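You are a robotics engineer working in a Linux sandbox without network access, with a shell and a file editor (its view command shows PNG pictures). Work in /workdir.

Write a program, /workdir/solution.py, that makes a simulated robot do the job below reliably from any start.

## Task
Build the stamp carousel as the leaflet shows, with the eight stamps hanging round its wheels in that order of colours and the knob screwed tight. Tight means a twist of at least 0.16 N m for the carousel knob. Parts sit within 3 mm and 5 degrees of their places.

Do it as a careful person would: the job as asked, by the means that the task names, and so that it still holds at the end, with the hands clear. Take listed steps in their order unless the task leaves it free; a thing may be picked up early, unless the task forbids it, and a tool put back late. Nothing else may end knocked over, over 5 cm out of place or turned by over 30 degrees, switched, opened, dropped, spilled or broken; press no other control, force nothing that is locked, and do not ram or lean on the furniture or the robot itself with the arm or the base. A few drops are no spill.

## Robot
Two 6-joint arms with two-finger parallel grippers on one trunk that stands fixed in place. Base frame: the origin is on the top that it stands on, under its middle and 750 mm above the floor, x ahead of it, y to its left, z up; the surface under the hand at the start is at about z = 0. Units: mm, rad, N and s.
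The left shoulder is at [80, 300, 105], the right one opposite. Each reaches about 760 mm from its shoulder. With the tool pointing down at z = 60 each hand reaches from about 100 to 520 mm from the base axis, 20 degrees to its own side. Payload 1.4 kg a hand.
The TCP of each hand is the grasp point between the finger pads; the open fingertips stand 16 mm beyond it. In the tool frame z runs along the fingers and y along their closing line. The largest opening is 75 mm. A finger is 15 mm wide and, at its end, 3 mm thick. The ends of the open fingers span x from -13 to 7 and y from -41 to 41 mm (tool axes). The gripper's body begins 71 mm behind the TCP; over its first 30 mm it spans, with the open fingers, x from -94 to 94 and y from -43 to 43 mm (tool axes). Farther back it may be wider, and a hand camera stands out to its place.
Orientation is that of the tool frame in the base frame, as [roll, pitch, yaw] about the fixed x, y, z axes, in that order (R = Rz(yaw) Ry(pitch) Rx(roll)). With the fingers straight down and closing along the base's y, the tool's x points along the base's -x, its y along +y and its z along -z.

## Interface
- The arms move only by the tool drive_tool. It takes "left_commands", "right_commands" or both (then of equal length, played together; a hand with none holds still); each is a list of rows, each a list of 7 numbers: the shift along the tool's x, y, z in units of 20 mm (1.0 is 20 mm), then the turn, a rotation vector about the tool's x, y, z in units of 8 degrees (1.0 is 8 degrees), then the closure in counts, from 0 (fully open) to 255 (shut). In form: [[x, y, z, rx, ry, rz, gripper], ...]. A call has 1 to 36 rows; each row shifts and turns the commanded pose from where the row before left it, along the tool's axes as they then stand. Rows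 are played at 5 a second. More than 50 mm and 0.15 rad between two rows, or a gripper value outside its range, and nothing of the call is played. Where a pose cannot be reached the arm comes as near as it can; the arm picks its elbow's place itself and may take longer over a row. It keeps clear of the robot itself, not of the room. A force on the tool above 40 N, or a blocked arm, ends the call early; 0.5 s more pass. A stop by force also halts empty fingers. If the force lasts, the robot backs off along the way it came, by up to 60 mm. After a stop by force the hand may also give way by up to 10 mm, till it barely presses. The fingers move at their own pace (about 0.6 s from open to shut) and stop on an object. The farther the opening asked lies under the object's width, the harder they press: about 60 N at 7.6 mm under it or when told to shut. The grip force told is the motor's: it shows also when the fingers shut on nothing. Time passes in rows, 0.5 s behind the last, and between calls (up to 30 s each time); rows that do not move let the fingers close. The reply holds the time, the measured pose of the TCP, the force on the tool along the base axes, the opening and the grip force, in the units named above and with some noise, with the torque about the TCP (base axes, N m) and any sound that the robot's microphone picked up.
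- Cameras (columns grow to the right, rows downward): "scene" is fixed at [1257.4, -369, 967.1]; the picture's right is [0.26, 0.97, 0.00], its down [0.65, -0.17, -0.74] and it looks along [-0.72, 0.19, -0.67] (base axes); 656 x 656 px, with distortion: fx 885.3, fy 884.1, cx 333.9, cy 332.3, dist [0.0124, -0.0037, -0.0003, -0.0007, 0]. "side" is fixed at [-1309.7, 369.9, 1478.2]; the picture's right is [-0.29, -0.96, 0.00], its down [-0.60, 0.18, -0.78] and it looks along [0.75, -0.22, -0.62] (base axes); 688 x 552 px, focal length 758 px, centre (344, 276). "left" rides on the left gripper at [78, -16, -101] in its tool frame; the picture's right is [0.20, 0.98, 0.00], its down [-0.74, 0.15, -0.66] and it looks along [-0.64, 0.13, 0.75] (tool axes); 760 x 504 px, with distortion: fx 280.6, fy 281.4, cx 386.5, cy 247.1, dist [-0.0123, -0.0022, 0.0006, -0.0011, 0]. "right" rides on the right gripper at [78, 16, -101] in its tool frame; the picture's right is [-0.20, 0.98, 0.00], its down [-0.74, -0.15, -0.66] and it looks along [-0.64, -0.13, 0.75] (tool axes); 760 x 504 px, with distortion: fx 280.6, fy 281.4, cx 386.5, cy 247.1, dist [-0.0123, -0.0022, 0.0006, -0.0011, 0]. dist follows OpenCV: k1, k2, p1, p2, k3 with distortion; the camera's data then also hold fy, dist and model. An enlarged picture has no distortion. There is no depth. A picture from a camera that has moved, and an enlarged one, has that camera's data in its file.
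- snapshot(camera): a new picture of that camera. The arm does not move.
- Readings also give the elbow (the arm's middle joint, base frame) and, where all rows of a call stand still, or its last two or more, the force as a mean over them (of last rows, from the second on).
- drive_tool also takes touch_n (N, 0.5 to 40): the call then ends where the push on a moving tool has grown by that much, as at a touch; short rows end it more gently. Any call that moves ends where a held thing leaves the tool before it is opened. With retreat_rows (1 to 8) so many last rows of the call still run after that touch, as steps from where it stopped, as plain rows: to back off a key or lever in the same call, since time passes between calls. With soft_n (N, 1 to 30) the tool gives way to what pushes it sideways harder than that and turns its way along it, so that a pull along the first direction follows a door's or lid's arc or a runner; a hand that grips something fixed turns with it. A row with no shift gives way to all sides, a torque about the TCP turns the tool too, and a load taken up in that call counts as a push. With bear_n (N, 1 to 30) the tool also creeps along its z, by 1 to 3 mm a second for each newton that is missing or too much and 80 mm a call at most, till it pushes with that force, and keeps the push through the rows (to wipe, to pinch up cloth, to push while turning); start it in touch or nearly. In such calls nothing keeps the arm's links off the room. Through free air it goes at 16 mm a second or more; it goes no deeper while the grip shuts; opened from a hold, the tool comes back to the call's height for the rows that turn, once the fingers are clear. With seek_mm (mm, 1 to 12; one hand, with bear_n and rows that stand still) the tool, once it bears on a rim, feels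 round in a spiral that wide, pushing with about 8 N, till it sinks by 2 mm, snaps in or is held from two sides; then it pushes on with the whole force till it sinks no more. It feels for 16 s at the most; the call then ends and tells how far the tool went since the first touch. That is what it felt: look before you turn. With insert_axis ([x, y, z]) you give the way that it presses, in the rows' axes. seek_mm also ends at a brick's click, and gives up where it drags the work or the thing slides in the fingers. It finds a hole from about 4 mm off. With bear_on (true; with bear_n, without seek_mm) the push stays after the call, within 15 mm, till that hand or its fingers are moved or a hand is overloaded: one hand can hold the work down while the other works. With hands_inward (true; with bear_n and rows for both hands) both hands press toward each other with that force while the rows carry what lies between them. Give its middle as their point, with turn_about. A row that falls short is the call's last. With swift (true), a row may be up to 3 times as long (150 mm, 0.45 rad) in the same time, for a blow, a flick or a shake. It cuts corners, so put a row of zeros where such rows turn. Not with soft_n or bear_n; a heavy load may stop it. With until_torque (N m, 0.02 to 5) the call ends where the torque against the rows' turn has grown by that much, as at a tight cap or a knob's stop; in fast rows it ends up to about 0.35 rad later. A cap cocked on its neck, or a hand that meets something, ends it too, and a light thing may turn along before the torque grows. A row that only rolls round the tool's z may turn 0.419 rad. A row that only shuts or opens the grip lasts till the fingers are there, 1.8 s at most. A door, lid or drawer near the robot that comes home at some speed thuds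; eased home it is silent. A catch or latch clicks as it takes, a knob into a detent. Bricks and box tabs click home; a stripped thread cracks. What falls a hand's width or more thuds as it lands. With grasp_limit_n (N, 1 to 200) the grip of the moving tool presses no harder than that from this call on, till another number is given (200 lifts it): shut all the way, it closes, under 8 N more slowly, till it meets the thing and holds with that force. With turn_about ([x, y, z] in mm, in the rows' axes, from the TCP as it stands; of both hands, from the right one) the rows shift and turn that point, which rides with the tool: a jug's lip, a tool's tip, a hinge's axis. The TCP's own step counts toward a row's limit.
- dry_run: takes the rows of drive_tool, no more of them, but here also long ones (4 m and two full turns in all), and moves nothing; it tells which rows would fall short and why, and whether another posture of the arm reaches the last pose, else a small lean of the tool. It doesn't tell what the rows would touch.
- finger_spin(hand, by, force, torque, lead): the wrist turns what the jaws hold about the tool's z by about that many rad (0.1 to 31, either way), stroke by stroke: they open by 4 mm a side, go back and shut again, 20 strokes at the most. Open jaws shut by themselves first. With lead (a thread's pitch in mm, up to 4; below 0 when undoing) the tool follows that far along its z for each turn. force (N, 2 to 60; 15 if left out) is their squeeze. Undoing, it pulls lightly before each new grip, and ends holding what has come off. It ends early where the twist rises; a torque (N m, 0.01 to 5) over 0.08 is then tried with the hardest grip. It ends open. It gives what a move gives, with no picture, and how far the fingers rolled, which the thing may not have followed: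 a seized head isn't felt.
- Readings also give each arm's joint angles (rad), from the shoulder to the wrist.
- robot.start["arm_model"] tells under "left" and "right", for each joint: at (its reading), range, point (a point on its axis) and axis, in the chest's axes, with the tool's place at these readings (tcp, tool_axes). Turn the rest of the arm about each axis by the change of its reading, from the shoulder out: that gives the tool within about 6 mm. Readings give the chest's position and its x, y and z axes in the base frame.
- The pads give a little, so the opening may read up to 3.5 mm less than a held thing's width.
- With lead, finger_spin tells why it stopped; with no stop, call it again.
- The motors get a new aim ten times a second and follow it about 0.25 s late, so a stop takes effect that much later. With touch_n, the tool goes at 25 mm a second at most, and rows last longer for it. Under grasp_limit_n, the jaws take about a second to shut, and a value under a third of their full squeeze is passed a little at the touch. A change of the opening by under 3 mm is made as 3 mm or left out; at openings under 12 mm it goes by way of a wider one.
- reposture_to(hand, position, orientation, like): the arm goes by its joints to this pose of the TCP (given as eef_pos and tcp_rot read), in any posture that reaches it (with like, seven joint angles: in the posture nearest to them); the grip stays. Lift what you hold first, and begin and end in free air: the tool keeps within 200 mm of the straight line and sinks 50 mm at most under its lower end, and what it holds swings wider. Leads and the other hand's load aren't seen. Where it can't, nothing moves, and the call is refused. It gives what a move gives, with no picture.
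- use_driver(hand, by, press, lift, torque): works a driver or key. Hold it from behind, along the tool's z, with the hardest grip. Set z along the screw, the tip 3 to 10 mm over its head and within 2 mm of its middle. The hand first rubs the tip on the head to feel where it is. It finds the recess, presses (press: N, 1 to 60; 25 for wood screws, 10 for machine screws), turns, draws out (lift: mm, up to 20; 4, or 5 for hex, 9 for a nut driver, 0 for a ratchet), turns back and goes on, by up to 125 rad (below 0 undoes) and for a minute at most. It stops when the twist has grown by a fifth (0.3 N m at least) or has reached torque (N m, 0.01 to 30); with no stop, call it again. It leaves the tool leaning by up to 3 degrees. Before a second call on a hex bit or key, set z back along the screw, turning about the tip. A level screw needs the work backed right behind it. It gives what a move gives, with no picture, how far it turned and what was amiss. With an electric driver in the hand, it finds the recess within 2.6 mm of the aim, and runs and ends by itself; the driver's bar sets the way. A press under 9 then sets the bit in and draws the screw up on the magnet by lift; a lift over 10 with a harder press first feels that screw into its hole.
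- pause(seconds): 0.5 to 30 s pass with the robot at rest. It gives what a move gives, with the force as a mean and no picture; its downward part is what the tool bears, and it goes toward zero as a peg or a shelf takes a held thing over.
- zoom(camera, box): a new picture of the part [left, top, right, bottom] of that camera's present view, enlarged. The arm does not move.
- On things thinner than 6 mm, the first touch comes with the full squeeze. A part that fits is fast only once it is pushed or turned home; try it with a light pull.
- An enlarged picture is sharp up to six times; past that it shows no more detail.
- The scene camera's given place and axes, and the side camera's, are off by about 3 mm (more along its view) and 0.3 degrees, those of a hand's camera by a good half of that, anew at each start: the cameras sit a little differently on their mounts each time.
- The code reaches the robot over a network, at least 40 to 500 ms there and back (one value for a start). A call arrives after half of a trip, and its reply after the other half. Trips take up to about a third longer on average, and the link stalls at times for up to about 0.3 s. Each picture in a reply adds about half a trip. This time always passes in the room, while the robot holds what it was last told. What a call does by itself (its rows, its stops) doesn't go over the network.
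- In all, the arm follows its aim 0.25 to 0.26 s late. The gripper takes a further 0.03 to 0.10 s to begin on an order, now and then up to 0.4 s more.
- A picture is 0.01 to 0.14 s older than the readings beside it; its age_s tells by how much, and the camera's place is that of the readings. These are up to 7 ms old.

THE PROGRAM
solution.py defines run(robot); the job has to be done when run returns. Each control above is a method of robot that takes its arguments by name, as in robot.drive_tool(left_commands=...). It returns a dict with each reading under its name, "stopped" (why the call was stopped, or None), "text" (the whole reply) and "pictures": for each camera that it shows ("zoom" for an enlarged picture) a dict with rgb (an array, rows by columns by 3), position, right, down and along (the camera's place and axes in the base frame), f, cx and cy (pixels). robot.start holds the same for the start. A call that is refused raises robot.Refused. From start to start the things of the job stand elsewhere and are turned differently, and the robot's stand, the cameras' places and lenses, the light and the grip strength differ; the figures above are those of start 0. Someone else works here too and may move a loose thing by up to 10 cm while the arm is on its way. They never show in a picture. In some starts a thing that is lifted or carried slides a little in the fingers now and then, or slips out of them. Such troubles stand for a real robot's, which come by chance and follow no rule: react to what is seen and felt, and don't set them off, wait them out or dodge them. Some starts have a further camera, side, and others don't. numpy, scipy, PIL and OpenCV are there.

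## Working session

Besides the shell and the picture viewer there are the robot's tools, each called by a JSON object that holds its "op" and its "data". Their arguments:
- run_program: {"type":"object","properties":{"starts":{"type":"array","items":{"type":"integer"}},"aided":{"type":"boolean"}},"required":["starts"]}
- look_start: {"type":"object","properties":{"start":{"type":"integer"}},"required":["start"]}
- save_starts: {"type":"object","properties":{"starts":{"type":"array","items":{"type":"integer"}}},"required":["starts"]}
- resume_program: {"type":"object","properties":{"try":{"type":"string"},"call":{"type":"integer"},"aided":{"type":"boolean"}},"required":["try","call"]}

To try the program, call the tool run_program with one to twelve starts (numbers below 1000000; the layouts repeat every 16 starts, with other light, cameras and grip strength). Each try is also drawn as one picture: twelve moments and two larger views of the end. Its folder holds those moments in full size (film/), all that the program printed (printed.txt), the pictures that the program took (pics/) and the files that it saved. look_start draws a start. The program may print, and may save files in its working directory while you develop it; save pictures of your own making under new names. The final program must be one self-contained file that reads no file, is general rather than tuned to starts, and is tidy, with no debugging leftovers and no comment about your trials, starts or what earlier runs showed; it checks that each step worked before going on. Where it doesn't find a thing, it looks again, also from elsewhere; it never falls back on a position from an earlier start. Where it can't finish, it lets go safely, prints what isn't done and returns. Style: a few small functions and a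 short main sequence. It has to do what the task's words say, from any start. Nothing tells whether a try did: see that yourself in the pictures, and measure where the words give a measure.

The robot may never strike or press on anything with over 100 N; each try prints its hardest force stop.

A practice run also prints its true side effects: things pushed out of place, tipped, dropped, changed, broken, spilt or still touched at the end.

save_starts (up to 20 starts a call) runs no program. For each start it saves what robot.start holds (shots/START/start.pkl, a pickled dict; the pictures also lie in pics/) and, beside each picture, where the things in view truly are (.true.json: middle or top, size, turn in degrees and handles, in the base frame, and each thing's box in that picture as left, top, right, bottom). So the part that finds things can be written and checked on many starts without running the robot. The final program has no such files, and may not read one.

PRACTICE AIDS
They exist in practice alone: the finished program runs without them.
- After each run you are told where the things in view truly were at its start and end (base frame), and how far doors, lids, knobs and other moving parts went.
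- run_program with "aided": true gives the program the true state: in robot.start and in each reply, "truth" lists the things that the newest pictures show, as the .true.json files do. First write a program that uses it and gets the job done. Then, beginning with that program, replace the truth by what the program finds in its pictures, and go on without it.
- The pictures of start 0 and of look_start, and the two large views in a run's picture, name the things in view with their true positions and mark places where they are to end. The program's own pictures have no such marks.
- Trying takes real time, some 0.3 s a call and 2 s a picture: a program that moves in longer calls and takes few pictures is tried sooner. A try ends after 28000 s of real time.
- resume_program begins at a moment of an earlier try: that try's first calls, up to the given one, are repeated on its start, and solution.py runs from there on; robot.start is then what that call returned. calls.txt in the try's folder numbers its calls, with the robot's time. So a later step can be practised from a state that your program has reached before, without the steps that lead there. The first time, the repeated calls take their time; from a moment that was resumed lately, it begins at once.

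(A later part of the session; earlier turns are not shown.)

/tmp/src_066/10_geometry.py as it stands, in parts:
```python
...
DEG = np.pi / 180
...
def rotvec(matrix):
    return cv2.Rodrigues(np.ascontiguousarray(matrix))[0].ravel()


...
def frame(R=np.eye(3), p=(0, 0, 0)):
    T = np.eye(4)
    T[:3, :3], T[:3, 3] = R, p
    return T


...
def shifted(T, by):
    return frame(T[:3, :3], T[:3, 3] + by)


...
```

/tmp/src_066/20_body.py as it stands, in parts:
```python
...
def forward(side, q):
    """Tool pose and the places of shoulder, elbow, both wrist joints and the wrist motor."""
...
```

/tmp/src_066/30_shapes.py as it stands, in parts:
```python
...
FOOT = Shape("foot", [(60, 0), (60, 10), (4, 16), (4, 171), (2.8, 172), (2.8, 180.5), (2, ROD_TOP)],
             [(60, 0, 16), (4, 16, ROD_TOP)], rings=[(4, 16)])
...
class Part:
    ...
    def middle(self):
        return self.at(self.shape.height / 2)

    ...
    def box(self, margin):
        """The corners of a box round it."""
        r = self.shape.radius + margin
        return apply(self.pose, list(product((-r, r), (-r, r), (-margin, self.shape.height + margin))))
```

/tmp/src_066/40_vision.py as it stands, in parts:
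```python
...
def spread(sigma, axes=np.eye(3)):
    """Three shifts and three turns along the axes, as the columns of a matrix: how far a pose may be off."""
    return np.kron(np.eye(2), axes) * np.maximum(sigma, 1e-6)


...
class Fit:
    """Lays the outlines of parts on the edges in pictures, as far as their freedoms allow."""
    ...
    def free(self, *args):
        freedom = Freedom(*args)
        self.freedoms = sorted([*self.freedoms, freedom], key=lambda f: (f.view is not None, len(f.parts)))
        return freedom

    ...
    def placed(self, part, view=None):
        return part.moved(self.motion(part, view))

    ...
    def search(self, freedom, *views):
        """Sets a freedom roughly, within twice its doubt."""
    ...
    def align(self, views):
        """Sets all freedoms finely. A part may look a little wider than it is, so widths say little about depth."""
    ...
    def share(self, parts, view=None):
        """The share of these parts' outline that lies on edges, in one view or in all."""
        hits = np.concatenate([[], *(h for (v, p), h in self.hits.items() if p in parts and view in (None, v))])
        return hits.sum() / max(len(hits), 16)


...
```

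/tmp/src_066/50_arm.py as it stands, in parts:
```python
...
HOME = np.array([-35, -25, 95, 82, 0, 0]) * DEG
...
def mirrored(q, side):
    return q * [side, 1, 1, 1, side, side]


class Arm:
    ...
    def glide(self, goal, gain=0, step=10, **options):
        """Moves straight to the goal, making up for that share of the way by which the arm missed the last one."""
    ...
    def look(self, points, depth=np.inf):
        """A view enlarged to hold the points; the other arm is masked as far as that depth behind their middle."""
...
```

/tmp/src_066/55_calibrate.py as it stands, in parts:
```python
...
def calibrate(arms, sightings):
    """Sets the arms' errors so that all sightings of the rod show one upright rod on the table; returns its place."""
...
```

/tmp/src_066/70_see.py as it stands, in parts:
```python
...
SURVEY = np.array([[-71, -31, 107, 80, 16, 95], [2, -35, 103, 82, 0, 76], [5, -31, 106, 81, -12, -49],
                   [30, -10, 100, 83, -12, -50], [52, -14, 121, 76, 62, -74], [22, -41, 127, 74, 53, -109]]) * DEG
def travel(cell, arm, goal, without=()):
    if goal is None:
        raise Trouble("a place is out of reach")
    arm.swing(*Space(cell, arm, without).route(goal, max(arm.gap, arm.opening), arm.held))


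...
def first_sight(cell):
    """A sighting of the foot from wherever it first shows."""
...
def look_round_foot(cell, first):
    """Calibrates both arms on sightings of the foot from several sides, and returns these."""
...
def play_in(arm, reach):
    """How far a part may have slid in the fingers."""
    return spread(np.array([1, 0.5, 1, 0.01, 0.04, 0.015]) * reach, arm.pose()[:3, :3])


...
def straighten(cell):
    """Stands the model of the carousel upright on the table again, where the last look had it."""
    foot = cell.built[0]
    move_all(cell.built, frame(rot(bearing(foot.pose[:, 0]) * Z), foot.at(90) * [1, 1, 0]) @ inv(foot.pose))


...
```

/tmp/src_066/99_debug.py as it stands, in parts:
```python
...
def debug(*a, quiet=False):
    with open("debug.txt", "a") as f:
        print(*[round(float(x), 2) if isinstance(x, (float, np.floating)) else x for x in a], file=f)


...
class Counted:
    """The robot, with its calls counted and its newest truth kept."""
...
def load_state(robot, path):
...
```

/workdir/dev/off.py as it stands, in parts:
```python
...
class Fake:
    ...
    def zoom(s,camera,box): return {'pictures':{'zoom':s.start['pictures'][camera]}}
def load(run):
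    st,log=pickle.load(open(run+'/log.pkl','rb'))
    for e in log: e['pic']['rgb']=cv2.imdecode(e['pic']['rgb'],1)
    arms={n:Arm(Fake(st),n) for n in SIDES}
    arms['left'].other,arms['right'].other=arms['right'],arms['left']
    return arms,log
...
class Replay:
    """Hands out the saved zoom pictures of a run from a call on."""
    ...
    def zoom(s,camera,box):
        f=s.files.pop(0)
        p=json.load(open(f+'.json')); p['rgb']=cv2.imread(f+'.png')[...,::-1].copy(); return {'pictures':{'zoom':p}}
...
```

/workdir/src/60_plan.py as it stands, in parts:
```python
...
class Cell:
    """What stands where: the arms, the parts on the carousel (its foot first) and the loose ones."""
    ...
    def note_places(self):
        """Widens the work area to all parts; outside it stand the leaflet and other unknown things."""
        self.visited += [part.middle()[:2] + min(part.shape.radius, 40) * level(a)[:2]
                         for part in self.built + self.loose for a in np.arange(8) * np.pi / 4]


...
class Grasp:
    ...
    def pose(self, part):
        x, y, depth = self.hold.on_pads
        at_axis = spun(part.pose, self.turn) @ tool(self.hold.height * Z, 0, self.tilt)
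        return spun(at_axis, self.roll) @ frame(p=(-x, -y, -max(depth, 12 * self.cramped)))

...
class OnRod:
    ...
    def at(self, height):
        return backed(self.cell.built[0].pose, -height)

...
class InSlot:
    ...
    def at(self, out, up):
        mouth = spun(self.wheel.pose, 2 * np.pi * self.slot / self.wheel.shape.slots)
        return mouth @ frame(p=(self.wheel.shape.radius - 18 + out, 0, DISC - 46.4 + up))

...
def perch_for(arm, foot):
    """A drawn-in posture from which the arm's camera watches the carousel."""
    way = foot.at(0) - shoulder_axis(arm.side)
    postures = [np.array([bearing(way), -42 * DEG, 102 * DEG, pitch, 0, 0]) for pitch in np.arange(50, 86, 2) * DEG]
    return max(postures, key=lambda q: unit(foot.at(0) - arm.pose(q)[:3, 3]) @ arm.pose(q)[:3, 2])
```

```bash
cd /workdir && sed -n 50,80p src/99_debug.py | cut -c1-260; sed -n 420,470p runs/068_start9020/debug.txt | grep -v "^found\|candid\|leaning" | cut -c1-200; grep -n -A12 "^plan green" runs/068_start9020/debug.txt | tail -14 | cut -c1-200;  ls dev | tr '\n' ' '
```

```text
        return call


def save_state(cell, tag):
    robot = cell.arms[0].robot
    shapes = {id(globals()[n]): n for n in ("FOOT", "TUBE", "STAMP", "KNOB", "LARGE_WHEEL", "SMALL_WHEEL")}
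    enc = lambda p: p and (shapes[id(p.shape)], p.pose, p.name, p.colour)
    arms = [{**{k: v for k, v in vars(a).items() if k not in ("robot", "other", "held", "grasp", "reply", "lens")}, "held": enc(a.held),
             "lens": {k: v for k, v in a.lens.items() if k != "rgb"},
             "grasp": a.grasp and (vars(a.grasp.hold), a.grasp.tilt, a.grasp.turn, a.grasp.cramped)} for a in cell.arms]
    pickle.dump((arms, [enc(p) for p in cell.built], [enc(p) for p in cell.loose], cell.visited, [enc(p) for p in cell.taken], {n: (s.wheel.name, s.slot) for n, s in cell.slots.items()}), open(f"state_{tag}.pkl", "wb"))
    debug("=== state", tag, "call", getattr(robot, "calls", None), "time", cell.arms[0].reply["time"], cell.arms[1].reply["time"], "real", round(time.time() - _T0))


def load_state(robot, path):
    arms, built, loose, visited, *more = pickle.load(open(path, "rb"))
    dec = lambda e: e and Part(globals()[e[0]], e[1], e[2] or globals()[e[0]].name, e[3])
    cell = Cell.__new__(Cell)
    cell.arms, cell.built, cell.loose, cell.visited = [Arm.__new__(Arm) for a in arms], [dec(e) for e in built], [dec(e) for e in loose], visited
    cell.taken, cell.survey_turns = [dec(e) for e in more[0]] if more else [], cycle((0.2, -0.2, 0.1, -0.1, 0))
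    cell.tried = []
    cell.slots = {n: InSlot(cell, cell.fitted(w)[0], k) for n, (w, k) in more[1].items()} if more else {}
    for a, d, o in zip(cell.arms, arms, cell.arms[::-1]):
        a.lead, a.adrift = np.zeros(6), False
        vars(a).update(d, robot=robot, other=o, held=dec(d["held"]), grasp=d["grasp"] and Grasp(a, Hold(*list(d["grasp"][0].values())[:5]), *d["grasp"][1:]), reply={"time": 0})
    return cell


_T0 = time.time()
   CHECK blue 0.92 0.95 [ 3.    2.09 -2.08] [-0.12  0.08 -0.03]
   CHECK yellow 0.83 0.9 [ 2.5   2.89 -1.66] [-0.03 -1.1  -0.03]
route left 1 47.32
route left 1 52.44
route left 1 69.57
route left 1 57.74
route left 2 53.57
route left 1 57.11
route left 1 56.91
route right 1 69.37
route right 1 76.52
route right 1 76.24
route right 1 74.39
route right 2 41.16
route right 1 41.16
route right 1 68.11
plan green 35.96 right (28, 9) 95.0 -7.8 False
route right 1 66.74
route right 1 67.79
   outline points 187
spot right [0.93 0.61] [-0.99  2.39  6.27] in hand [-4.47 -1.59 86.18] [0.   0.67 0.86 0.97]
route right 1 62.88
  crept 2 2 [ 0.58 -0.39 -0.99]
   outline points 247
spot right [0.91] [-0.61  0.59  0.64] in hand [-6.46  0.32 43.89] [0.   0.9  0.91 0.99]
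  crept 5 5 [-0.22 -0.51  0.28]
   outline points 286
spot right [0.89] [-0.19  1.27  0.26] in hand [-6.07  0.67 10.93] [0.   0.91 0.85 0.9 ]
gripped right 7.8 9 36.2 off [ 0.14  1.89 -1.77]
load right 0.76 [0.59 1.61 0.81] [-0.33 -1.05  0.6 ]
route right 1 41.95
route right 1 70.0
load right 0.75 [ 0.    0.4  -0.24] [-0.09 -0.36 -0.73]
route left 1 60.02
   outline points 157
spot left [0.78] [ 6.37 10.41 -3.97] in hand [28.42 10.04 94.68] [0.26]
  crept 2 2 [-0.9   0.41  2.71]
   outline points 199
--
449:plan green 35.96 right (28, 9) 95.0 -7.8 False
450-route right 1 66.74
451-route right 1 67.79
452-   outline points 187
453-spot right [0.93 0.61] [-0.99  2.39  6.27] in hand [-4.47 -1.59 86.18] [0.   0.67 0.86 0.97]
454-route right 1 62.88
455-  crept 2 2 [ 0.58 -0.39 -0.99]
456-   outline points 247
457-spot right [0.91] [-0.61  0.59  0.64] in hand [-6.46  0.32 43.89] [0.   0.9  0.91 0.99]
458-  crept 5 5 [-0.22 -0.51  0.28]
459-   outline points 286
460-spot right [0.89] [-0.19  1.27  0.26] in hand [-6.07  0.67 10.93] [0.   0.91 0.85 0.9 ]
461-gripped right 7.8 9 36.2 off [ 0.14  1.89 -1.77]
__pycache__ b1.py b10.py b11.py b2.py b3.py b4.py b5.py b6.py b7.py b8.py b9.py base.py c1.py c2.py c3.py cams.pkl collect.py corr30.pkl corr44.pkl dbg e1.py e2.py ed.py endcheck.py f1.py far.py far_left.pkl far_right.pkl feet.pkl feet2.pkl footmoves.py g1.py g2.py k0.py k1.py k2.py k3.py k4.py k5.py k6.py k7.py k8.py k9.py kin.py lim.py m1.py main1.py mc.py mc0.py mc2.py mem0.py mem1.py mkgo.py mont.py off.py p1.py p10.py p11.py p2.py p3.py p4.py p5.py p6.py p7.py p8.py p9.py q1.py q10.py q11.py q12.py q13.py q14.py q15.py q16.py q2.py q20.py q21.py q22.py q23.py q24.py q25.py q3.py q4.py q5.py q6.py q7.py q8.py q9.py r_dry.py r_footmove.py r_go.py r_knob.py r_probe.py r_q.py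 r_shift.py reach1.py reach2.py reach3.py s1.py s2.py s3.py s5.py s6.py s7.py shares.py sum.sh sv.py sync.py t1.py t10.py t11.py t12.py t13.py t14.py t15.py t2.py t3.py t4.py t5.py t6.py t7.py t8.py t9.py tw.py undef.py v0.py vis.py 
```

```bash
cd /workdir/dev && cat > h1.py <<'E'
from off import *
run='../runs/068_start9020'
def cell_at(tag,call): 
    return load_state(Replay(run,call),f'{run}/state_{tag}.pkl')
# hand-over spot
for reach in (6,10,14,18):
    c=cell_at('trouble0',542); L,R=c.arms; part=R.load()[0]; m=part.middle().copy()
    view=L.look(part.box(39),5)
    near=[p for p in c.built+c.loose if norm(p.middle()-part.middle())<170]
    f=Fit([part,*near]); tg=f.free([part],part.middle(),spread([reach]*3+[0.002*reach]*2+[0])); f.search(tg,view)
    f.search(f.free([part],part.middle(),play_in(R,6)),view); f.align([view]); s=f.placed(part)
    print(reach,f.share([part]),s.middle()-m,rotvec((s.pose@inv(part.pose))[:3,:3])/DEG, (L.q/DEG).round())
# carousel in the recovery pictures
c=cell_at('trouble1',546); c0=cell_at('trouble0',546)
c.built=c0.built; straighten(c)
rp=Replay(run,546)
for k,name in zip((546,547,548,549,550,551,555,556),'LRLRLRLR'):
    arm=c.arms[name=='R']; arm.robot=rp; v=arm.view(arm.zoom([0,0,1,1]))
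    best=None
    for reach in (6,14):
        f=Fit(c.built); w=f.free(c.built,c.built[0].at(90),spread(np.array([1,1,1,.003,.003,0])*reach)); f.search(w,v); f.align([v])
        print(k,name,reach,round(f.share(c.built),2),w.x[:3],w.x[3:]/DEG)
E
python3 h1.py
```

```text
6 0.25 [12.96 24.57  6.52] [-13.45   9.39  -0.01] [-37. -26. 100.  61.   8. -14.]
10 0.2832369942196532 [20.91 -9.78 14.98] [-2.51  1.94 -0.02] [-37. -26. 100.  61.   8. -14.]
14 0.6815642458100558 [27.62 27.45  0.95] [ 1.8  -4.29  0.27] [-37. -26. 100.  61.   8. -14.]
18 0.6759776536312849 [27.84 27.36  0.86] [ 1.82 -4.2   0.23] [-37. -26. 100.  61.   8. -14.]
546 L 6 0.23 [ -3.91   8.68 -21.35] [0.65 1.45 0.  ]
546 L 14 0.71 [-26.1  -22.24  -6.08] [-0.48  1.15 -0.  ]
547 R 6 0.67 [ 1.22 -0.58 -3.86] [0.07 0.19 0.  ]
547 R 14 0.66 [ 1.43 -0.32 -4.1 ] [0.08 0.23 0.  ]
548 L 6 0.81 [ 0.01  0.55 -5.88] [ 1.25 -0.19 -0.  ]
548 L 14 0.82 [ 0.07  0.51 -5.93] [ 1.26 -0.19 -0.  ]
549 R 6 0.59 [ 0.8  -0.57 -3.7 ] [-0.02  0.38  0.  ]
549 R 14 0.62 [ 0.32 -1.29 -3.35] [-0.36  0.44  0.  ]
550 L 6 0.82 [ 0.04  0.66 -5.95] [ 1.26 -0.21 -0.  ]
550 L 14 0.83 [ 0.08  0.62 -5.98] [ 1.27 -0.2  -0.  ]
551 R 6 0.6 [ 0.11 -1.31 -3.34] [-0.27  0.47  0.  ]
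551 R 14 0.6 [ 0.38 -1.   -3.6 ] [-0.28  0.47  0.  ]
555 L 6 0.79 [ 0.3   0.57 -6.41] [ 1.19 -0.25  0.  ]
555 L 14 0.8 [ 0.5   0.38 -6.61] [ 1.26 -0.2   0.  ]
556 R 6 0.67 [ 0.62 -0.69 -4.48] [0.02 0.27 0.  ]
556 R 14 0.68 [ 0.79 -0.51 -4.67] [-0.01  0.3   0.  ]
```

```bash
cd /workdir/dev && cat > h2.py <<'E'
from off import *
run='../runs/068_start9020'
rp=Replay(run,540)
c=load_state(rp,f'{run}/state_trouble1.pkl'); L,R=c.arms
print('L told', (forward(1,L.q)[0]@L.told_mount)[:3,3], 'q-aim',(L.q-L.aim)/DEG)
c=load_state(rp,f'{run}/state_trouble0.pkl'); L,R=c.arms
print('L told at handover', (forward(1,L.q)[0]@L.told_mount)[:3,3], 'q-aim',(L.q-L.aim)/DEG)
for k,f in zip((540,542,546,547,548,549,550,551,555,556),rp.files):
    p=json.load(open(f+'.json')); print(k,{a:b for a,b in p.items() if a in('position','along','age_s','time','f')}, [a for a in p][:20] if k==540 else '')
E
python3 h2.py; sed -n 1,14p ../runs/068_start9020/calls.txt
```

```text
L told [ 55.08 281.24 289.73] q-aim [-1.85 -0.13  0.5  -0.46 -0.68 -0.03]
L told at handover [134.51 173.61 292.54] q-aim [-1.83  0.7  -1.49  0.68 -1.62 -2.43]
540 {'position': [203.8, -34.4, 120.8], 'along': [0.4983, 0.6204, 0.6055], 'f': 665.2, 'age_s': 0.128} ['position', 'right', 'down', 'along', 'f', 'cx', 'cy', 'age_s']
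542 {'position': [135.1, 173.7, 291.8], 'along': [0.8819, -0.4455, -0.1541], 'f': 579.8, 'age_s': 0.124} 
546 {'position': [55.6, 281.7, 289.1], 'along': [0.7449, -0.627, -0.2279], 'f': 426.7, 'age_s': 0.097} 
547 {'position': [77.8, -256.5, 293.4], 'along': [0.7594, 0.6465, -0.0736], 'f': 424.6, 'age_s': 0.121} 
548 {'position': [54.6, 280.5, 289.5], 'along': [0.7473, -0.6241, -0.2284], 'f': 775.6, 'age_s': 0.102} 
549 {'position': [77.8, -256.5, 293.5], 'along': [0.7596, 0.6463, -0.0732], 'f': 698.4, 'age_s': 0.113} 
550 {'position': [54.5, 280.6, 289.5], 'along': [0.7472, -0.6242, -0.2283], 'f': 775.6, 'age_s': 0.114} 
551 {'position': [77.8, -256.5, 293.5], 'along': [0.7597, 0.6462, -0.073], 'f': 698.4, 'age_s': 0.101} 
555 {'position': [54.5, 280.6, 289.6], 'along': [0.747, -0.6247, -0.2278], 'f': 433.0, 'age_s': 0.126} 
556 {'position': [77.8, -256.5, 293.7], 'along': [0.76, 0.6459, -0.0724], 'f': 409.0, 'age_s': 0.103} 
1 0.8 s drive_tool
2 1.0 s zoom
3 1.9 s drive_tool
4 2.0 s zoom
5 6.2 s drive_tool
6 6.3 s zoom
7 11.3 s drive_tool
8 11.4 s zoom
9 14.2 s drive_tool
10 14.3 s zoom
11 17.2 s drive_tool
12 17.3 s zoom
13 22.0 s drive_tool
14 22.1 s zoom
```

```bash
cd /workdir && cat build.py && cat > dev/r_lag.py <<'E'
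def run(robot):
    robot = Counted(robot)
    cell = Cell(robot)
    first = first_sight(cell)
    look_round_foot(cell, first)
    for arm in cell.arms:
        for goal in (mirrored(HOME, arm.side), arm.perch, mirrored(SURVEY[1], arm.side), arm.perch):
            travel(cell, arm, goal)
            t0 = arm.reply["time"]
            rs = [robot.zoom(camera=arm.name, box=[190, 0, 570, 252]) for _ in range(7)]
            time.sleep(1)
            rs.append(robot.zoom(camera=arm.name, box=[190, 0, 570, 252]))
            ps = [r["pictures"]["zoom"] for r in rs]
            g = [np.float32(cv2.cvtColor(p["rgb"], cv2.COLOR_RGB2GRAY)) for p in ps]
            win = cv2.createHanningWindow(g[0].shape[::-1], cv2.CV_32F)
            print(arm.name, " ".join(f"[{r.get('time', 0) - t0:.2f}-{p['age_s']:.2f}: %.2f %.2f]" % tuple(np.array(cv2.phaseCorrelate(g[-1].copy(), x.copy(), win)[0]) / p["f"] / DEG) for x, p, r in zip(g, ps, rs)))
E
python3 build.py dev/r_lag.py
```

```text
import glob,sys,re
final='final' in sys.argv
main=[a for a in sys.argv[1:] if a.endswith('.py')]
parts=[open(f).read().rstrip('\n') for f in sorted(glob.glob('/workdir/src/*.py')) if not(final and 'debug' in f)]
parts+=[open(f).read() for f in main]
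s='\n\n\n'.join(parts)+'\n'
if final: s=''.join(l for l in s.splitlines(True) if '# DEBUG' not in l)
open('/workdir/solution.py','w').write(s)
print(len(s.splitlines()),'lines')
2241 lines
```

{"op": "run_program", "data": {"starts": [9020,10009]}}

```text
start 9020: the program ran to its end; ended at 85 s after 98 calls; force stops 0; side effects: none; picture: runs/069_start9020/film.png
truly, at the start (base frame, mm): carousel foot middle [335.0, 8.0, 91.0], turned -80.0 degrees; spacer tube middle [200.0, 269.0, 36.0], turned -151.0 degrees; large stamp wheel middle [397.0, 184.0, 19.0], turned -98.0 degrees; urgent stamp middle [259.0, -163.0, 43.0], turned -90.0 degrees; shipped stamp middle [205.0, 160.0, 43.0], turned -90.0 degrees; checked stamp middle [450.0, -393.0, 14.0], turned -10.0 degrees; draft stamp middle [254.0, 247.0, 43.0], turned -155.0 degrees; void stamp middle [205.0, 225.0, 43.0], turned -90.0 degrees; spacer tube middle [228.0, -292.0, 36.0], turned -90.0 degrees; small stamp wheel middle [403.0, -214.0, 19.0], turned 8.0 degrees; filed stamp middle [270.0, 160.0, 43.0], turned -90.0 degrees; received stamp middle [194.0, -162.0, 43.0], turned -90.0 degrees; export stamp middle [258.0, -228.0, 43.0], turned -90.0 degrees; carousel knob middle [386.0, -380.0, 12.0], turned 32.0 degrees; left stamp board middle [315.0, 225.0, 12.0], turned -90.0 degrees; right stamp board middle [303.0, -228.0, 12.0], turned -90.0 degrees
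truly, at the end (base frame, mm): carousel foot middle [335.0, 8.0, 91.0], turned -80.0 degrees; spacer tube middle [200.0, 269.0, 36.0], turned -151.0 degrees; large stamp wheel middle [397.0, 184.0, 19.0], turned -98.0 degrees; urgent stamp middle [259.0, -163.0, 43.0], turned -90.0 degrees; shipped stamp middle [205.0, 160.0, 43.0], turned -90.0 degrees; checked stamp middle [450.0, -393.0, 14.0], turned -10.0 degrees; draft stamp middle [254.0, 247.0, 43.0], turned -155.0 degrees; void stamp middle [205.0, 225.0, 43.0], turned -90.0 degrees; spacer tube middle [228.0, -292.0, 36.0], turned -90.0 degrees; small stamp wheel middle [403.0, -214.0, 19.0], turned 8.0 degrees; filed stamp middle [270.0, 160.0, 43.0], turned -90.0 degrees; received stamp middle [194.0, -162.0, 43.0], turned -90.0 degrees; export stamp middle [258.0, -228.0, 43.0], turned -90.0 degrees; carousel knob middle [386.0, -380.0, 12.0], turned 32.0 degrees; right stamp board middle [303.0, -228.0, 12.0], turned -90.0 degrees; left stamp board middle [315.0, 225.0, 12.0], turned -90.0 degrees
left [-47.20-0.11: 3.44 0.17] [-47.20-0.11: 3.34 0.43] [-47.20-0.12: 3.25 0.42] [-47.20-0.12: 2.31 0.27] [-47.20-0.12: 1.15 0.19] [-47.20-0.10: 0.03 0.03] [-47.20-0.11: 0.00 0.02] [-47.20-0.12: 0.00 0.00]
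left [-51.40-0.11: -2.92 -0.23] [-51.40-0.12: -3.25 -0.53] [-51.40-0.12: -3.47 -0.77] [-51.40-0.10: -2.78 -0.60] [-51.40-0.11: -1.81 -0.38] [-51.40-0.11: -0.60 -0.13] [-51.40-0.10: -0.00 -0.02] [-51.40-0.12: -0.00 -0.00]
left [-57.00-0.12: 1.94 -3.41] [-57.00-0.10: 1.50 -2.45] [-57.00-0.10: 1.05 -1.58] [-57.00-0.11: 0.54 -0.78] [-57.00-0.10: 0.00 -0.03] [-57.00-0.12: -0.00 -0.01] [-57.00-0.10: -0.00 -0.01] [-57.00-0.10: -0.00 -0.00]
left [-62.50-0.13: -4.80 -0.88] [-62.50-0.10: -4.32 -0.73] [-62.50-0.12: -3.35 -0.53] [-62.50-0.12: -2.20 -0.38] [-62.50-0.13: -1.16 -0.18] [-62.50-0.10: -0.03 0.02] [-62.50-0.11: -0.01 0.02] [-62.50-0.11: 0.00 0.00]
right [-66.90-0.10: -0.01 0.04] [-66.90-0.11: -0.01 0.03] [-66.90-0.12: -0.01 0.03] [-66.90-0.10: -0.01 0.03] [-66.90-0.10: -0.01 0.03] [-66.90-0.11: -0.01 0.02] [-66.90-0.12: -0.01 0.02] [-66.90-0.10: 0.00 0.00]
right [-71.40-0.11: 0.00 -0.01] [-71.40-0.12: 0.00 -0.02] [-71.40-0.12: 0.00 -0.02] [-71.40-0.11: 0.00 -0.02] [-71.40-0.12: 0.00 -0.02] [-71.40-0.10: 0.00 -0.01] [-71.40-0.11: 0.00 -0.01] [-71.40-0.13: 0.00 0.00]
right [-77.10-0.13: 0.02 -0.03] [-77.10-0.12: 0.02 -0.03] [-77.10-0.10: 0.01 -0.02] [-77.10-0.11: 0.01 -0.02] [-77.10-0.11: 0.01 -0.02] [-77.10-0.10: 0.01 -0.02] [-77.10-0.11: 0.01 -0.01] [-77.10-0.13: 0.00 -0.00]
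right [-82.70-0.10: 0.02 0.04] [-82.70-0.10: 0.02 0.03] [-82.70-0.11: 0.01 0.03] [-82.70-0.12: 0.01 0.03] [-82.70-0.12: 0.01 0.03] [-82.70-0.12: 0.01 0.02] [-82.70-0.13: 0.01 0.02] [-82.70-0.10: 0.00 0.00]

start 10009: the program ran to its end; ended at 81 s after 98 calls; force stops 0; side effects: none; picture: runs/069_start10009/film.png
truly, at the start (base frame, mm): carousel foot middle [324.0, 116.0, 91.0], turned -80.0 degrees; spacer tube middle [202.0, 434.0, 28.0], turned 103.0 degrees; large stamp wheel middle [393.0, 308.0, 19.0], turned -93.0 degrees; urgent stamp middle [273.0, -106.0, 43.0], turned -86.0 degrees; shipped stamp middle [151.0, 260.0, 35.0], turned 127.0 degrees; checked stamp middle [213.0, -175.0, 43.0], turned -86.0 degrees; draft stamp middle [279.0, 314.0, 43.0], turned -93.0 degrees; void stamp middle [204.0, 338.0, 43.0], turned 137.0 degrees; spacer tube middle [252.0, -237.0, 36.0], turned -86.0 degrees; small stamp wheel middle [440.0, -204.0, 19.0], turned -5.0 degrees; filed stamp middle [236.0, 249.0, 43.0], turned 29.0 degrees; received stamp middle [463.0, -92.0, 43.0], turned 41.0 degrees; export stamp middle [366.0, -115.0, 43.0], turned 85.0 degrees; carousel knob middle [342.0, -239.0, 20.0], turned -86.0 degrees; left stamp board middle [324.0, 312.0, 12.0], turned -93.0 degrees; ballpoint pen middle [271.0, -320.0, 4.0], turned -172.0 degrees
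truly, at the end (base frame, mm): carousel foot middle [324.0, 116.0, 91.0], turned -80.0 degrees; spacer tube middle [202.0, 434.0, 28.0], turned 103.0 degrees; large stamp wheel middle [393.0, 308.0, 19.0], turned -93.0 degrees; urgent stamp middle [273.0, -106.0, 43.0], turned -86.0 degrees; shipped stamp middle [151.0, 260.0, 35.0], turned 127.0 degrees; checked stamp middle [213.0, -175.0, 43.0], turned -86.0 degrees; draft stamp middle [279.0, 314.0, 43.0], turned -93.0 degrees; void stamp middle [204.0, 338.0, 43.0], turned 137.0 degrees; spacer tube middle [252.0, -237.0, 36.0], turned -86.0 degrees; small stamp wheel middle [440.0, -204.0, 19.0], turned -5.0 degrees; filed stamp middle [236.0, 249.0, 43.0], turned 29.0 degrees; received stamp middle [463.0, -92.0, 43.0], turned 41.0 degrees; export stamp middle [366.0, -115.0, 43.0], turned 85.0 degrees; carousel knob middle [342.0, -239.0, 20.0], turned -86.0 degrees; left stamp board middle [324.0, 312.0, 12.0], turned -93.0 degrees; right stamp board middle [322.0, -168.0, 12.0], turned -86.0 degrees
left [-45.20-0.10: -0.01 0.05] [-45.20-0.12: -0.01 0.04] [-45.20-0.12: -0.01 0.04] [-45.20-0.13: -0.00 0.04] [-45.20-0.12: -0.00 0.03] [-45.20-0.12: -0.00 0.03] [-45.20-0.12: -0.00 0.03] [-45.20-0.10: 0.00 0.00]
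left [-48.90-0.10: 0.00 -0.03] [-48.90-0.11: 0.00 -0.02] [-48.90-0.10: 0.01 -0.02] [-48.90-0.10: 0.01 -0.02] [-48.90-0.11: 0.01 -0.02] [-48.90-0.13: 0.00 -0.02] [-48.90-0.11: 0.00 -0.02] [-48.90-0.10: -0.00 -0.00]
left [-54.10-0.11: -0.02 -0.01] [-54.10-0.12: -0.02 -0.01] [-54.10-0.10: -0.02 -0.01] [-54.10-0.12: -0.02 -0.01] [-54.10-0.11: -0.02 -0.01] [-54.10-0.10: -0.02 -0.01] [-54.10-0.13: -0.01 -0.01] [-54.10-0.11: 0.00 0.00]
left [-59.20-0.12: -0.03 0.05] [-59.20-0.11: -0.02 0.04] [-59.20-0.10: -0.02 0.04] [-59.20-0.12: -0.02 0.04] [-59.20-0.12: -0.02 0.03] [-59.20-0.12: -0.02 0.03] [-59.20-0.11: -0.01 0.03] [-59.20-0.11: 0.00 0.00]
right [-63.50-0.12: -0.01 0.02] [-63.50-0.11: -0.01 0.02] [-63.50-0.12: -0.01 0.02] [-63.50-0.11: -0.01 0.02] [-63.50-0.13: -0.01 0.02] [-63.50-0.12: -0.01 0.01] [-63.50-0.11: -0.00 0.01] [-63.50-0.13: 0.00 -0.00]
right [-68.00-0.11: -0.01 -0.01] [-68.00-0.10: -0.01 -0.01] [-68.00-0.11: -0.01 -0.01] [-68.00-0.10: -0.00 -0.01] [-68.00-0.10: -0.00 -0.01] [-68.00-0.10: -0.00 -0.01] [-68.00-0.13: -0.00 -0.01] [-68.00-0.11: 0.00 0.00]
right [-73.40-0.12: 0.02 -0.03] [-73.40-0.12: 0.01 -0.03] [-73.40-0.12: 0.01 -0.03] [-73.40-0.12: 0.01 -0.03] [-73.40-0.10: 0.01 -0.02] [-73.40-0.10: 0.01 -0.02] [-73.40-0.11: 0.01 -0.02] [-73.40-0.10: -0.00 0.00]
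right [-78.80-0.11: 0.01 0.04] [-78.80-0.11: 0.01 0.03] [-78.80-0.11: 0.01 0.03] [-78.80-0.10: 0.01 0.03] [-78.80-0.13: 0.01 0.02] [-78.80-0.12: 0.00 0.02] [-78.80-0.10: 0.00 0.02] [-78.80-0.10: 0.00 0.00]
```

```bash
cd /workdir && for f in runs/*/debug.txt; do n=$(grep -c "^stayed" $f); [ $n -gt 0 ] && echo "$(dirname $f | cut -c6-) $(grep '^stayed' $f | sed 's/stayed//; s/\[\[//' | tr '\n' '|')"; done | cut -c1-150
```

```text
062_start6010  0.91  2.66 -2.08 -4.82]|
062_start7008  0.96  0.9  -0.6  -0.47]|
062_start7009  0.94 -0.59 -0.77  0.64]|
062_start7010  0.91 -0.46 -2.27  1.45]|
062_start7011  0.9 -1.45  8.56  4.04]| 0.91  0.17  0.3  -0.3 ]|
062_start7014  0.82  0.39 -2.08 -0.28]|
062_start7016  0.91  0.07  0.05 -1.12]|
062_start7019  0.88 -0.    0.5   0.38]|
062_start7020  0.89 -1.7  -2.05  2.46]|
062_start7022  0.93 -1.06 -0.5   0.33]|
063_start6010  0.94  1.15 -0.94 -1.94]|
063_start7008  0.97 -0.8  -2.32  2.17]|
063_start7009  0.92 -0.34 -2.41  1.74]|
063_start7010  0.9  1.16 -0.23 -0.49]|
063_start7014  0.88  1.82 -1.7  -0.6 ]|
063_start7016  0.9  1.98  1.6  -3.59]|
063_start7019  0.89 -0.19  0.44  0.23]|
063_start7022  0.96 -2.03 -1.68  2.18]|
064_start8000  0.93 0.82 4.02 0.07]|
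064_start8001  0.93 -1.73  1.24 -1.33]|
064_start8002  0.87  -9.9   29.02  -3.95]| 0.84  7.99  3.35 -7.88]|
064_start8003  0.93 -58.33  70.51   2.57]| 0.94  0.08 -2.31  1.  ]|
064_start8005  0.87 51.25  0.18  4.35]| 0.88 -1.14 -1.54  1.68]|
064_start8006  0.92  28.96 -16.41  -4.37]| 0.9 -0.57 -0.83  0.23]|
064_start8009  0.9 -11.24  90.52   8.86]| 0.92 -1.09  0.46  0.42]|
064_start8012  0.93  16.66 -43.08  -4.46]| 0.94  6.29 10.49 -1.27]|
065_start8001  0.9  0.72 -0.49 -0.66]|
065_start8004  0.84  0.7   0.26  0.46]|
065_start8007  0.9  3.36  6.1  -6.81]|
065_start8009  0.89 -0.32  0.98  0.51]|
065_start8010  0.86 -1.75 -0.77  1.04]|
065_start8011  0.96  0.08  0.47  0.33]|
065_start8012  0.95 20.26 17.35 -6.84]| 0.94 14.2  19.34 -1.59]|
065_start8014  0.94 -1.64 -0.   -0.03]|
068_start10004  0.87 -0.09 -0.43 -0.39]|
068_start10009  0.91  0.6  -5.71  2.44]|
068_start10011  0.95  1.41  1.03 -1.31]|
068_start10013  0.93  2.23 -1.5  -0.04]|
068_start9020  0.93 16.6  21.69 -2.7 ]| 0.9 15.36 14.88 -4.39]|
068_start9021  0.95  0.65 -1.5   0.92]|
```

```bash
cd /workdir && cat > dev/r_lag.py <<'E'
def series(robot, arm, tag, n):
    first = robot.calls
    rs = [robot.zoom(camera=arm.name, box=[285, 60, 475, 186]) for _ in range(n)]
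    time.sleep(2)
    rs.append(robot.zoom(camera=arm.name, box=[285, 60, 475, 186]))
    ps = [r["pictures"]["zoom"] for r in rs]
    g = [np.float32(cv2.resize(cv2.cvtColor(p["rgb"], cv2.COLOR_RGB2GRAY), None, fx=0.5, fy=0.5, interpolation=cv2.INTER_AREA)) for p in ps]
    win = cv2.createHanningWindow(g[0].shape[::-1], cv2.CV_32F)
    debug("LAG", arm.name, tag, first, *[round(float(norm(cv2.phaseCorrelate(g[-1].copy(), x.copy(), win)[0]) * 2 / p["f"] / DEG), 2) for x, p in zip(g[:-1], ps)])


def run(robot):
    robot = Counted(robot)
    cell = Cell(robot)
    first = first_sight(cell)
    cell.built = [Part(FOOT, frame(p=calibrate(cell.arms, [first])), FOOT.name)]
    cell.note_places()
    for arm in cell.arms:
        arm.perch = perch_for(arm, cell.built[0])
        for tag, goal in (("perch", arm.perch), ("survey", mirrored(SURVEY[1], arm.side)), ("home", mirrored(HOME, arm.side))):
            travel(cell, arm, goal)
            series(robot, arm, tag, 6)
        for way in ((0, 8, 0), (0, -8, 0)):
            arm.glide(shifted(arm.goal, np.array(way)))
            series(robot, arm, "small", 4)
E
python3 build.py dev/r_lag.py
```

```text
2250 lines
```

{"op": "run_program", "data": {"starts": [7011,8002,8007,8012,7020,6010]}}

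```text
start 7011: the program ran to its end; ended at 55 s after 80 calls; force stops 0; side effects: none; picture: runs/070_start7011/film.png
truly, at the start (base frame, mm): carousel foot middle [339.0, -49.0, 91.0], turned -143.0 degrees; spacer tube middle [141.0, 8.0, 36.0], turned 114.0 degrees; large stamp wheel middle [253.0, 147.0, 19.0], turned -45.0 degrees; urgent stamp middle [455.0, -228.0, 43.0], turned -44.0 degrees; shipped stamp middle [173.0, -25.0, 43.0], turned -45.0 degrees; checked stamp middle [456.0, -320.0, 43.0], turned -44.0 degrees; draft stamp middle [62.0, 145.0, 35.0], turned -60.0 degrees; void stamp middle [163.0, 89.0, 43.0], turned 83.0 degrees; spacer tube middle [527.0, -340.0, 36.0], turned -44.0 degrees; small stamp wheel middle [599.0, -131.0, 19.0], turned 41.0 degrees; filed stamp middle [219.0, 21.0, 43.0], turned -45.0 degrees; received stamp middle [409.0, -274.0, 43.0], turned -44.0 degrees; export stamp middle [655.0, -234.0, 43.0], turned -9.0 degrees; carousel knob middle [595.0, -280.0, 20.0], turned -44.0 degrees; tape roll middle [403.0, 382.0, 24.0], turned -135.0 degrees; right stamp board middle [533.0, -241.0, 12.0], turned -44.0 degrees
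truly, at the end (base frame, mm): carousel foot middle [339.0, -49.0, 91.0], turned -143.0 degrees; spacer tube middle [141.0, 8.0, 36.0], turned 114.0 degrees; large stamp wheel middle [253.0, 147.0, 19.0], turned -45.0 degrees; urgent stamp middle [455.0, -228.0, 43.0], turned -44.0 degrees; shipped stamp middle [173.0, -25.0, 43.0], turned -45.0 degrees; checked stamp middle [456.0, -320.0, 43.0], turned -44.0 degrees; draft stamp middle [62.0, 145.0, 35.0], turned -60.0 degrees; void stamp middle [163.0, 89.0, 43.0], turned 83.0 degrees; spacer tube middle [527.0, -340.0, 36.0], turned -44.0 degrees; small stamp wheel middle [599.0, -131.0, 19.0], turned 41.0 degrees; filed stamp middle [219.0, 21.0, 43.0], turned -45.0 degrees; received stamp middle [409.0, -274.0, 43.0], turned -44.0 degrees; export stamp middle [655.0, -234.0, 43.0], turned -9.0 degrees; carousel knob middle [595.0, -280.0, 20.0], turned -44.0 degrees; left stamp board middle [205.0, 99.0, 12.0], turned -45.0 degrees; tape roll middle [403.0, 382.0, 24.0], turned -135.0 degrees

start 8002: the program ran to its end; ended at 60 s after 80 calls; force stops 0; side effects: none; picture: runs/070_start8002/film.png
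truly, at the start (base frame, mm): carousel foot middle [371.0, -48.0, 91.0], turned -47.0 degrees; spacer tube middle [82.0, 131.0, 28.0], turned 122.0 degrees; large stamp wheel middle [313.0, 123.0, 19.0], turned 135.0 degrees; urgent stamp middle [443.0, -225.0, 43.0], turned -41.0 degrees; shipped stamp middle [173.0, -25.0, 43.0], turned -45.0 degrees; checked stamp middle [450.0, -316.0, 43.0], turned -41.0 degrees; draft stamp middle [173.0, 67.0, 43.0], turned -45.0 degrees; void stamp middle [109.0, 68.0, 43.0], turned -62.0 degrees; spacer tube middle [645.0, -92.0, 8.0], turned -39.0 degrees; small stamp wheel middle [547.0, -164.0, 19.0], turned -41.0 degrees; filed stamp middle [214.0, 6.0, 43.0], turned -112.0 degrees; received stamp middle [400.0, -274.0, 43.0], turned -41.0 degrees; export stamp middle [492.0, -267.0, 43.0], turned -41.0 degrees; carousel knob middle [704.0, -240.0, 12.0], turned -129.0 degrees; tape roll middle [403.0, 382.0, 24.0], turned -135.0 degrees; right stamp board middle [521.0, -233.0, 12.0], turned -41.0 degrees
truly, at the end (base frame, mm): carousel foot middle [371.0, -48.0, 91.0], turned -47.0 degrees; spacer tube middle [82.0, 131.0, 28.0], turned 122.0 degrees; large stamp wheel middle [313.0, 123.0, 19.0], turned 135.0 degrees; urgent stamp middle [443.0, -225.0, 43.0], turned -41.0 degrees; shipped stamp middle [173.0, -25.0, 43.0], turned -45.0 degrees; checked stamp middle [450.0, -316.0, 43.0], turned -41.0 degrees; draft stamp middle [173.0, 67.0, 43.0], turned -45.0 degrees; void stamp middle [109.0, 68.0, 43.0], turned -62.0 degrees; spacer tube middle [645.0, -92.0, 8.0], turned -39.0 degrees; small stamp wheel middle [547.0, -164.0, 19.0], turned -41.0 degrees; filed stamp middle [214.0, 6.0, 43.0], turned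 -112.0 degrees; received stamp middle [400.0, -274.0, 43.0], turned -41.0 degrees; export stamp middle [492.0, -267.0, 43.0], turned -41.0 degrees; carousel knob middle [704.0, -240.0, 12.0], turned -129.0 degrees; left stamp board middle [205.0, 99.0, 12.0], turned -45.0 degrees; tape roll middle [403.0, 382.0, 24.0], turned -135.0 degrees

start 8007: the program ran to its end; ended at 86 s after 80 calls; force stops 0; side effects: none; picture: runs/070_start8007/film.png
truly, at the start (base frame, mm): carousel foot middle [313.0, -4.0, 91.0], turned -94.0 degrees; spacer tube middle [241.0, 269.0, 36.0], turned 99.0 degrees; large stamp wheel middle [388.0, 184.0, 19.0], turned 2.0 degrees; urgent stamp middle [437.0, -314.0, 43.0], turned -133.0 degrees; shipped stamp middle [205.0, 160.0, 43.0], turned -90.0 degrees; checked stamp middle [193.0, -268.0, 43.0], turned -80.0 degrees; draft stamp middle [255.0, 318.0, 43.0], turned 26.0 degrees; void stamp middle [85.0, 167.0, 14.0], turned 78.0 degrees; spacer tube middle [391.0, -307.0, 36.0], turned 17.0 degrees; small stamp wheel middle [398.0, -189.0, 19.0], turned -148.0 degrees; filed stamp middle [270.0, 160.0, 43.0], turned -90.0 degrees; received stamp middle [181.0, -204.0, 43.0], turned -80.0 degrees; export stamp middle [257.0, -256.0, 43.0], turned -80.0 degrees; carousel knob middle [329.0, -316.0, 20.0], turned -80.0 degrees; left stamp board middle [315.0, 225.0, 12.0], turned -90.0 degrees; right stamp board middle [301.0, -248.0, 12.0], turned -80.0 degrees
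truly, at the end (base frame, mm): carousel foot middle [313.0, -4.0, 91.0], turned -94.0 degrees; spacer tube middle [241.0, 269.0, 36.0], turned 99.0 degrees; large stamp wheel middle [388.0, 184.0, 19.0], turned 2.0 degrees; urgent stamp middle [437.0, -314.0, 43.0], turned -133.0 degrees; shipped stamp middle [205.0, 160.0, 43.0], turned -90.0 degrees; checked stamp middle [193.0, -268.0, 43.0], turned -80.0 degrees; draft stamp middle [255.0, 318.0, 43.0], turned 26.0 degrees; void stamp middle [85.0, 167.0, 14.0], turned 78.0 degrees; spacer tube middle [391.0, -307.0, 36.0], turned 17.0 degrees; small stamp wheel middle [398.0, -189.0, 19.0], turned -148.0 degrees; filed stamp middle [270.0, 160.0, 43.0], turned -90.0 degrees; received stamp middle [181.0, -204.0, 43.0], turned -80.0 degrees; export stamp middle [257.0, -256.0, 43.0], turned -80.0 degrees; carousel knob middle [329.0, -316.0, 20.0], turned -80.0 degrees; left stamp board middle [315.0, 225.0, 12.0], turned -90.0 degrees; right stamp board middle [301.0, -248.0, 12.0], turned -80.0 degrees

start 8012: the program ran to its end; ended at 76 s after 80 calls; force stops 0; side effects: none; picture: runs/070_start8012/film.png
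truly, at the start (base frame, mm): carousel foot middle [335.0, 8.0, 91.0], turned -80.0 degrees; spacer tube middle [200.0, 269.0, 36.0], turned -151.0 degrees; large stamp wheel middle [397.0, 184.0, 19.0], turned -98.0 degrees; urgent stamp middle [259.0, -163.0, 43.0], turned -90.0 degrees; shipped stamp middle [205.0, 160.0, 43.0], turned -90.0 degrees; checked stamp middle [450.0, -393.0, 14.0], turned -10.0 degrees; draft stamp middle [254.0, 247.0, 43.0], turned -155.0 degrees; void stamp middle [205.0, 225.0, 43.0], turned -90.0 degrees; spacer tube middle [228.0, -292.0, 36.0], turned -90.0 degrees; small stamp wheel middle [403.0, -214.0, 19.0], turned 8.0 degrees; filed stamp middle [270.0, 160.0, 43.0], turned -90.0 degrees; received stamp middle [194.0, -162.0, 43.0], turned -90.0 degrees; export stamp middle [258.0, -228.0, 43.0], turned -90.0 degrees; carousel knob middle [386.0, -380.0, 12.0], turned 32.0 degrees; left stamp board middle [315.0, 225.0, 12.0], turned -90.0 degrees; right stamp board middle [303.0, -228.0, 12.0], turned -90.0 degrees
truly, at the end (base frame, mm): carousel foot middle [335.0, 8.0, 91.0], turned -80.0 degrees; spacer tube middle [200.0, 269.0, 36.0], turned -151.0 degrees; large stamp wheel middle [397.0, 184.0, 19.0], turned -98.0 degrees; urgent stamp middle [259.0, -163.0, 43.0], turned -90.0 degrees; shipped stamp middle [205.0, 160.0, 43.0], turned -90.0 degrees; checked stamp middle [450.0, -393.0, 14.0], turned -10.0 degrees; draft stamp middle [254.0, 247.0, 43.0], turned -155.0 degrees; void stamp middle [205.0, 225.0, 43.0], turned -90.0 degrees; spacer tube middle [228.0, -292.0, 36.0], turned -90.0 degrees; small stamp wheel middle [403.0, -214.0, 19.0], turned 8.0 degrees; filed stamp middle [270.0, 160.0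, 43.0], turned -90.0 degrees; received stamp middle [194.0, -162.0, 43.0], turned -90.0 degrees; export stamp middle [258.0, -228.0, 43.0], turned -90.0 degrees; carousel knob middle [386.0, -380.0, 12.0], turned 32.0 degrees; right stamp board middle [303.0, -228.0, 12.0], turned -90.0 degrees; left stamp board middle [315.0, 225.0, 12.0], turned -90.0 degrees

start 7020: the program ran to its end; ended at 67 s after 80 calls; force stops 0; side effects: none; picture: runs/070_start7020/film.png
truly, at the start (base frame, mm): carousel foot middle [335.0, 8.0, 91.0], turned -80.0 degrees; spacer tube middle [200.0, 269.0, 36.0], turned -151.0 degrees; large stamp wheel middle [397.0, 184.0, 19.0], turned -98.0 degrees; urgent stamp middle [259.0, -163.0, 43.0], turned -90.0 degrees; shipped stamp middle [205.0, 160.0, 43.0], turned -90.0 degrees; checked stamp middle [450.0, -393.0, 14.0], turned -10.0 degrees; draft stamp middle [254.0, 247.0, 43.0], turned -155.0 degrees; void stamp middle [205.0, 225.0, 43.0], turned -90.0 degrees; spacer tube middle [228.0, -292.0, 36.0], turned -90.0 degrees; small stamp wheel middle [403.0, -214.0, 19.0], turned 8.0 degrees; filed stamp middle [270.0, 160.0, 43.0], turned -90.0 degrees; received stamp middle [194.0, -162.0, 43.0], turned -90.0 degrees; export stamp middle [258.0, -228.0, 43.0], turned -90.0 degrees; carousel knob middle [386.0, -380.0, 12.0], turned 32.0 degrees; left stamp board middle [315.0, 225.0, 12.0], turned -90.0 degrees; right stamp board middle [303.0, -228.0, 12.0], turned -90.0 degrees
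truly, at the end (base frame, mm): carousel foot middle [335.0, 8.0, 91.0], turned -80.0 degrees; spacer tube middle [200.0, 269.0, 36.0], turned -151.0 degrees; large stamp wheel middle [397.0, 184.0, 19.0], turned -98.0 degrees; urgent stamp middle [259.0, -163.0, 43.0], turned -90.0 degrees; shipped stamp middle [205.0, 160.0, 43.0], turned -90.0 degrees; checked stamp middle [450.0, -393.0, 14.0], turned -10.0 degrees; draft stamp middle [254.0, 247.0, 43.0], turned -155.0 degrees; void stamp middle [205.0, 225.0, 43.0], turned -90.0 degrees; spacer tube middle [228.0, -292.0, 36.0], turned -90.0 degrees; small stamp wheel middle [403.0, -214.0, 19.0], turned 8.0 degrees; filed stamp middle [270.0, 160.0, 43.0], turned -90.0 degrees; received stamp middle [194.0, -162.0, 43.0], turned -90.0 degrees; export stamp middle [258.0, -228.0, 43.0], turned -90.0 degrees; carousel knob middle [386.0, -380.0, 12.0], turned 32.0 degrees; right stamp board middle [303.0, -228.0, 12.0], turned -90.0 degrees; left stamp board middle [315.0, 225.0, 12.0], turned -90.0 degrees

start 6010: the program ran to its end; ended at 58 s after 80 calls; force stops 0; side effects: none; picture: runs/070_start6010/film.png
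truly, at the start (base frame, mm): carousel foot middle [378.0, 160.0, 91.0], turned -111.0 degrees; spacer tube middle [257.0, 502.0, 28.0], turned -107.0 degrees; large stamp wheel middle [424.0, 347.0, 19.0], turned 10.0 degrees; urgent stamp middle [291.0, -46.0, 43.0], turned -85.0 degrees; shipped stamp middle [135.0, 317.0, 14.0], turned 80.0 degrees; checked stamp middle [232.0, -115.0, 43.0], turned -85.0 degrees; draft stamp middle [264.0, 319.0, 43.0], turned -71.0 degrees; void stamp middle [307.0, 400.0, 43.0], turned 159.0 degrees; spacer tube middle [272.0, -177.0, 36.0], turned -85.0 degrees; small stamp wheel middle [441.0, -22.0, 19.0], turned -8.0 degrees; filed stamp middle [249.0, 386.0, 43.0], turned 7.0 degrees; received stamp middle [384.0, -132.0, 43.0], turned -17.0 degrees; export stamp middle [436.0, -197.0, 43.0], turned -71.0 degrees; carousel knob middle [466.0, -122.0, 20.0], turned -32.0 degrees; ballpoint pen middle [321.0, -270.0, 4.0], turned -172.0 degrees; left stamp board middle [365.0, 375.0, 12.0], turned -90.0 degrees
truly, at the end (base frame, mm): carousel foot middle [378.0, 160.0, 91.0], turned -111.0 degrees; spacer tube middle [257.0, 502.0, 28.0], turned -107.0 degrees; large stamp wheel middle [424.0, 347.0, 19.0], turned 10.0 degrees; urgent stamp middle [291.0, -46.0, 43.0], turned -85.0 degrees; shipped stamp middle [135.0, 317.0, 14.0], turned 80.0 degrees; checked stamp middle [232.0, -115.0, 43.0], turned -85.0 degrees; draft stamp middle [264.0, 319.0, 43.0], turned -71.0 degrees; void stamp middle [307.0, 400.0, 43.0], turned 159.0 degrees; spacer tube middle [272.0, -177.0, 36.0], turned -85.0 degrees; small stamp wheel middle [441.0, -22.0, 19.0], turned -8.0 degrees; filed stamp middle [249.0, 386.0, 43.0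], turned 7.0 degrees; received stamp middle [384.0, -132.0, 43.0], turned -17.0 degrees; export stamp middle [436.0, -197.0, 43.0], turned -71.0 degrees; carousel knob middle [466.0, -122.0, 20.0], turned -32.0 degrees; ballpoint pen middle [321.0, -270.0, 4.0], turned -172.0 degrees; right stamp board middle [341.0, -107.0, 12.0], turned -85.0 degrees
```

```bash
cd /workdir && for r in runs/070_*; do echo $r "zoom dt $(awk '$4=="zoom" && p=="zoom" {d=$2-t; if(d<1.5){s+=d;n++}} {t=$2;p=$4} END{printf "%.2f", s/n}' $r/calls.txt)"; grep LAG $r/debug.txt | awk '{m=0; for(i=5;i<=NF;i++) if($i>m)m=$i; if(m>0.09) print}'; done
```

```text
runs/070_start6010 zoom dt 0.10
LAG left small 33 0.15 0.01 0.02 0.02
runs/070_start7011 zoom dt 0.10
LAG left survey 17 0.11 0.08 0.04 0.03 0.03 0.03
LAG left home 25 0.24 0.04 0.04 0.04 0.03 0.03
LAG right survey 53 0.21 0.05 0.02 0.01 0.01 0.01
LAG right small 69 0.1 0.04 0.04 0.03
LAG right small 75 0.42 0.41 0.41 0.4
runs/070_start7020 zoom dt 0.24
LAG left perch 9 1.58 1.67 0.96 0.02 0.02 0.02
LAG left survey 17 2.63 1.69 0.62 0.05 0.04 0.04
LAG left small 39 0.24 0.24 0.23 0.22
LAG right survey 53 0.19 0.06 0.04 0.04 0.04 0.03
runs/070_start8002 zoom dt 0.16
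LAG right small 75 0.11 0.13 0.02 0.01
runs/070_start8007 zoom dt 0.50
LAG left small 39 0.1 0.09 0.07 0.06
LAG right home 61 0.12 0.12 0.1 0.09 0.08 0.08
runs/070_start8012 zoom dt 0.37
LAG left perch 9 3.05 3.33 1.84 0.06 0.04 0.04
LAG left survey 17 3.78 2.34 0.46 0.03 0.02 0.02
LAG left home 25 0.1 0.09 0.08 0.07 0.06 0.05
```

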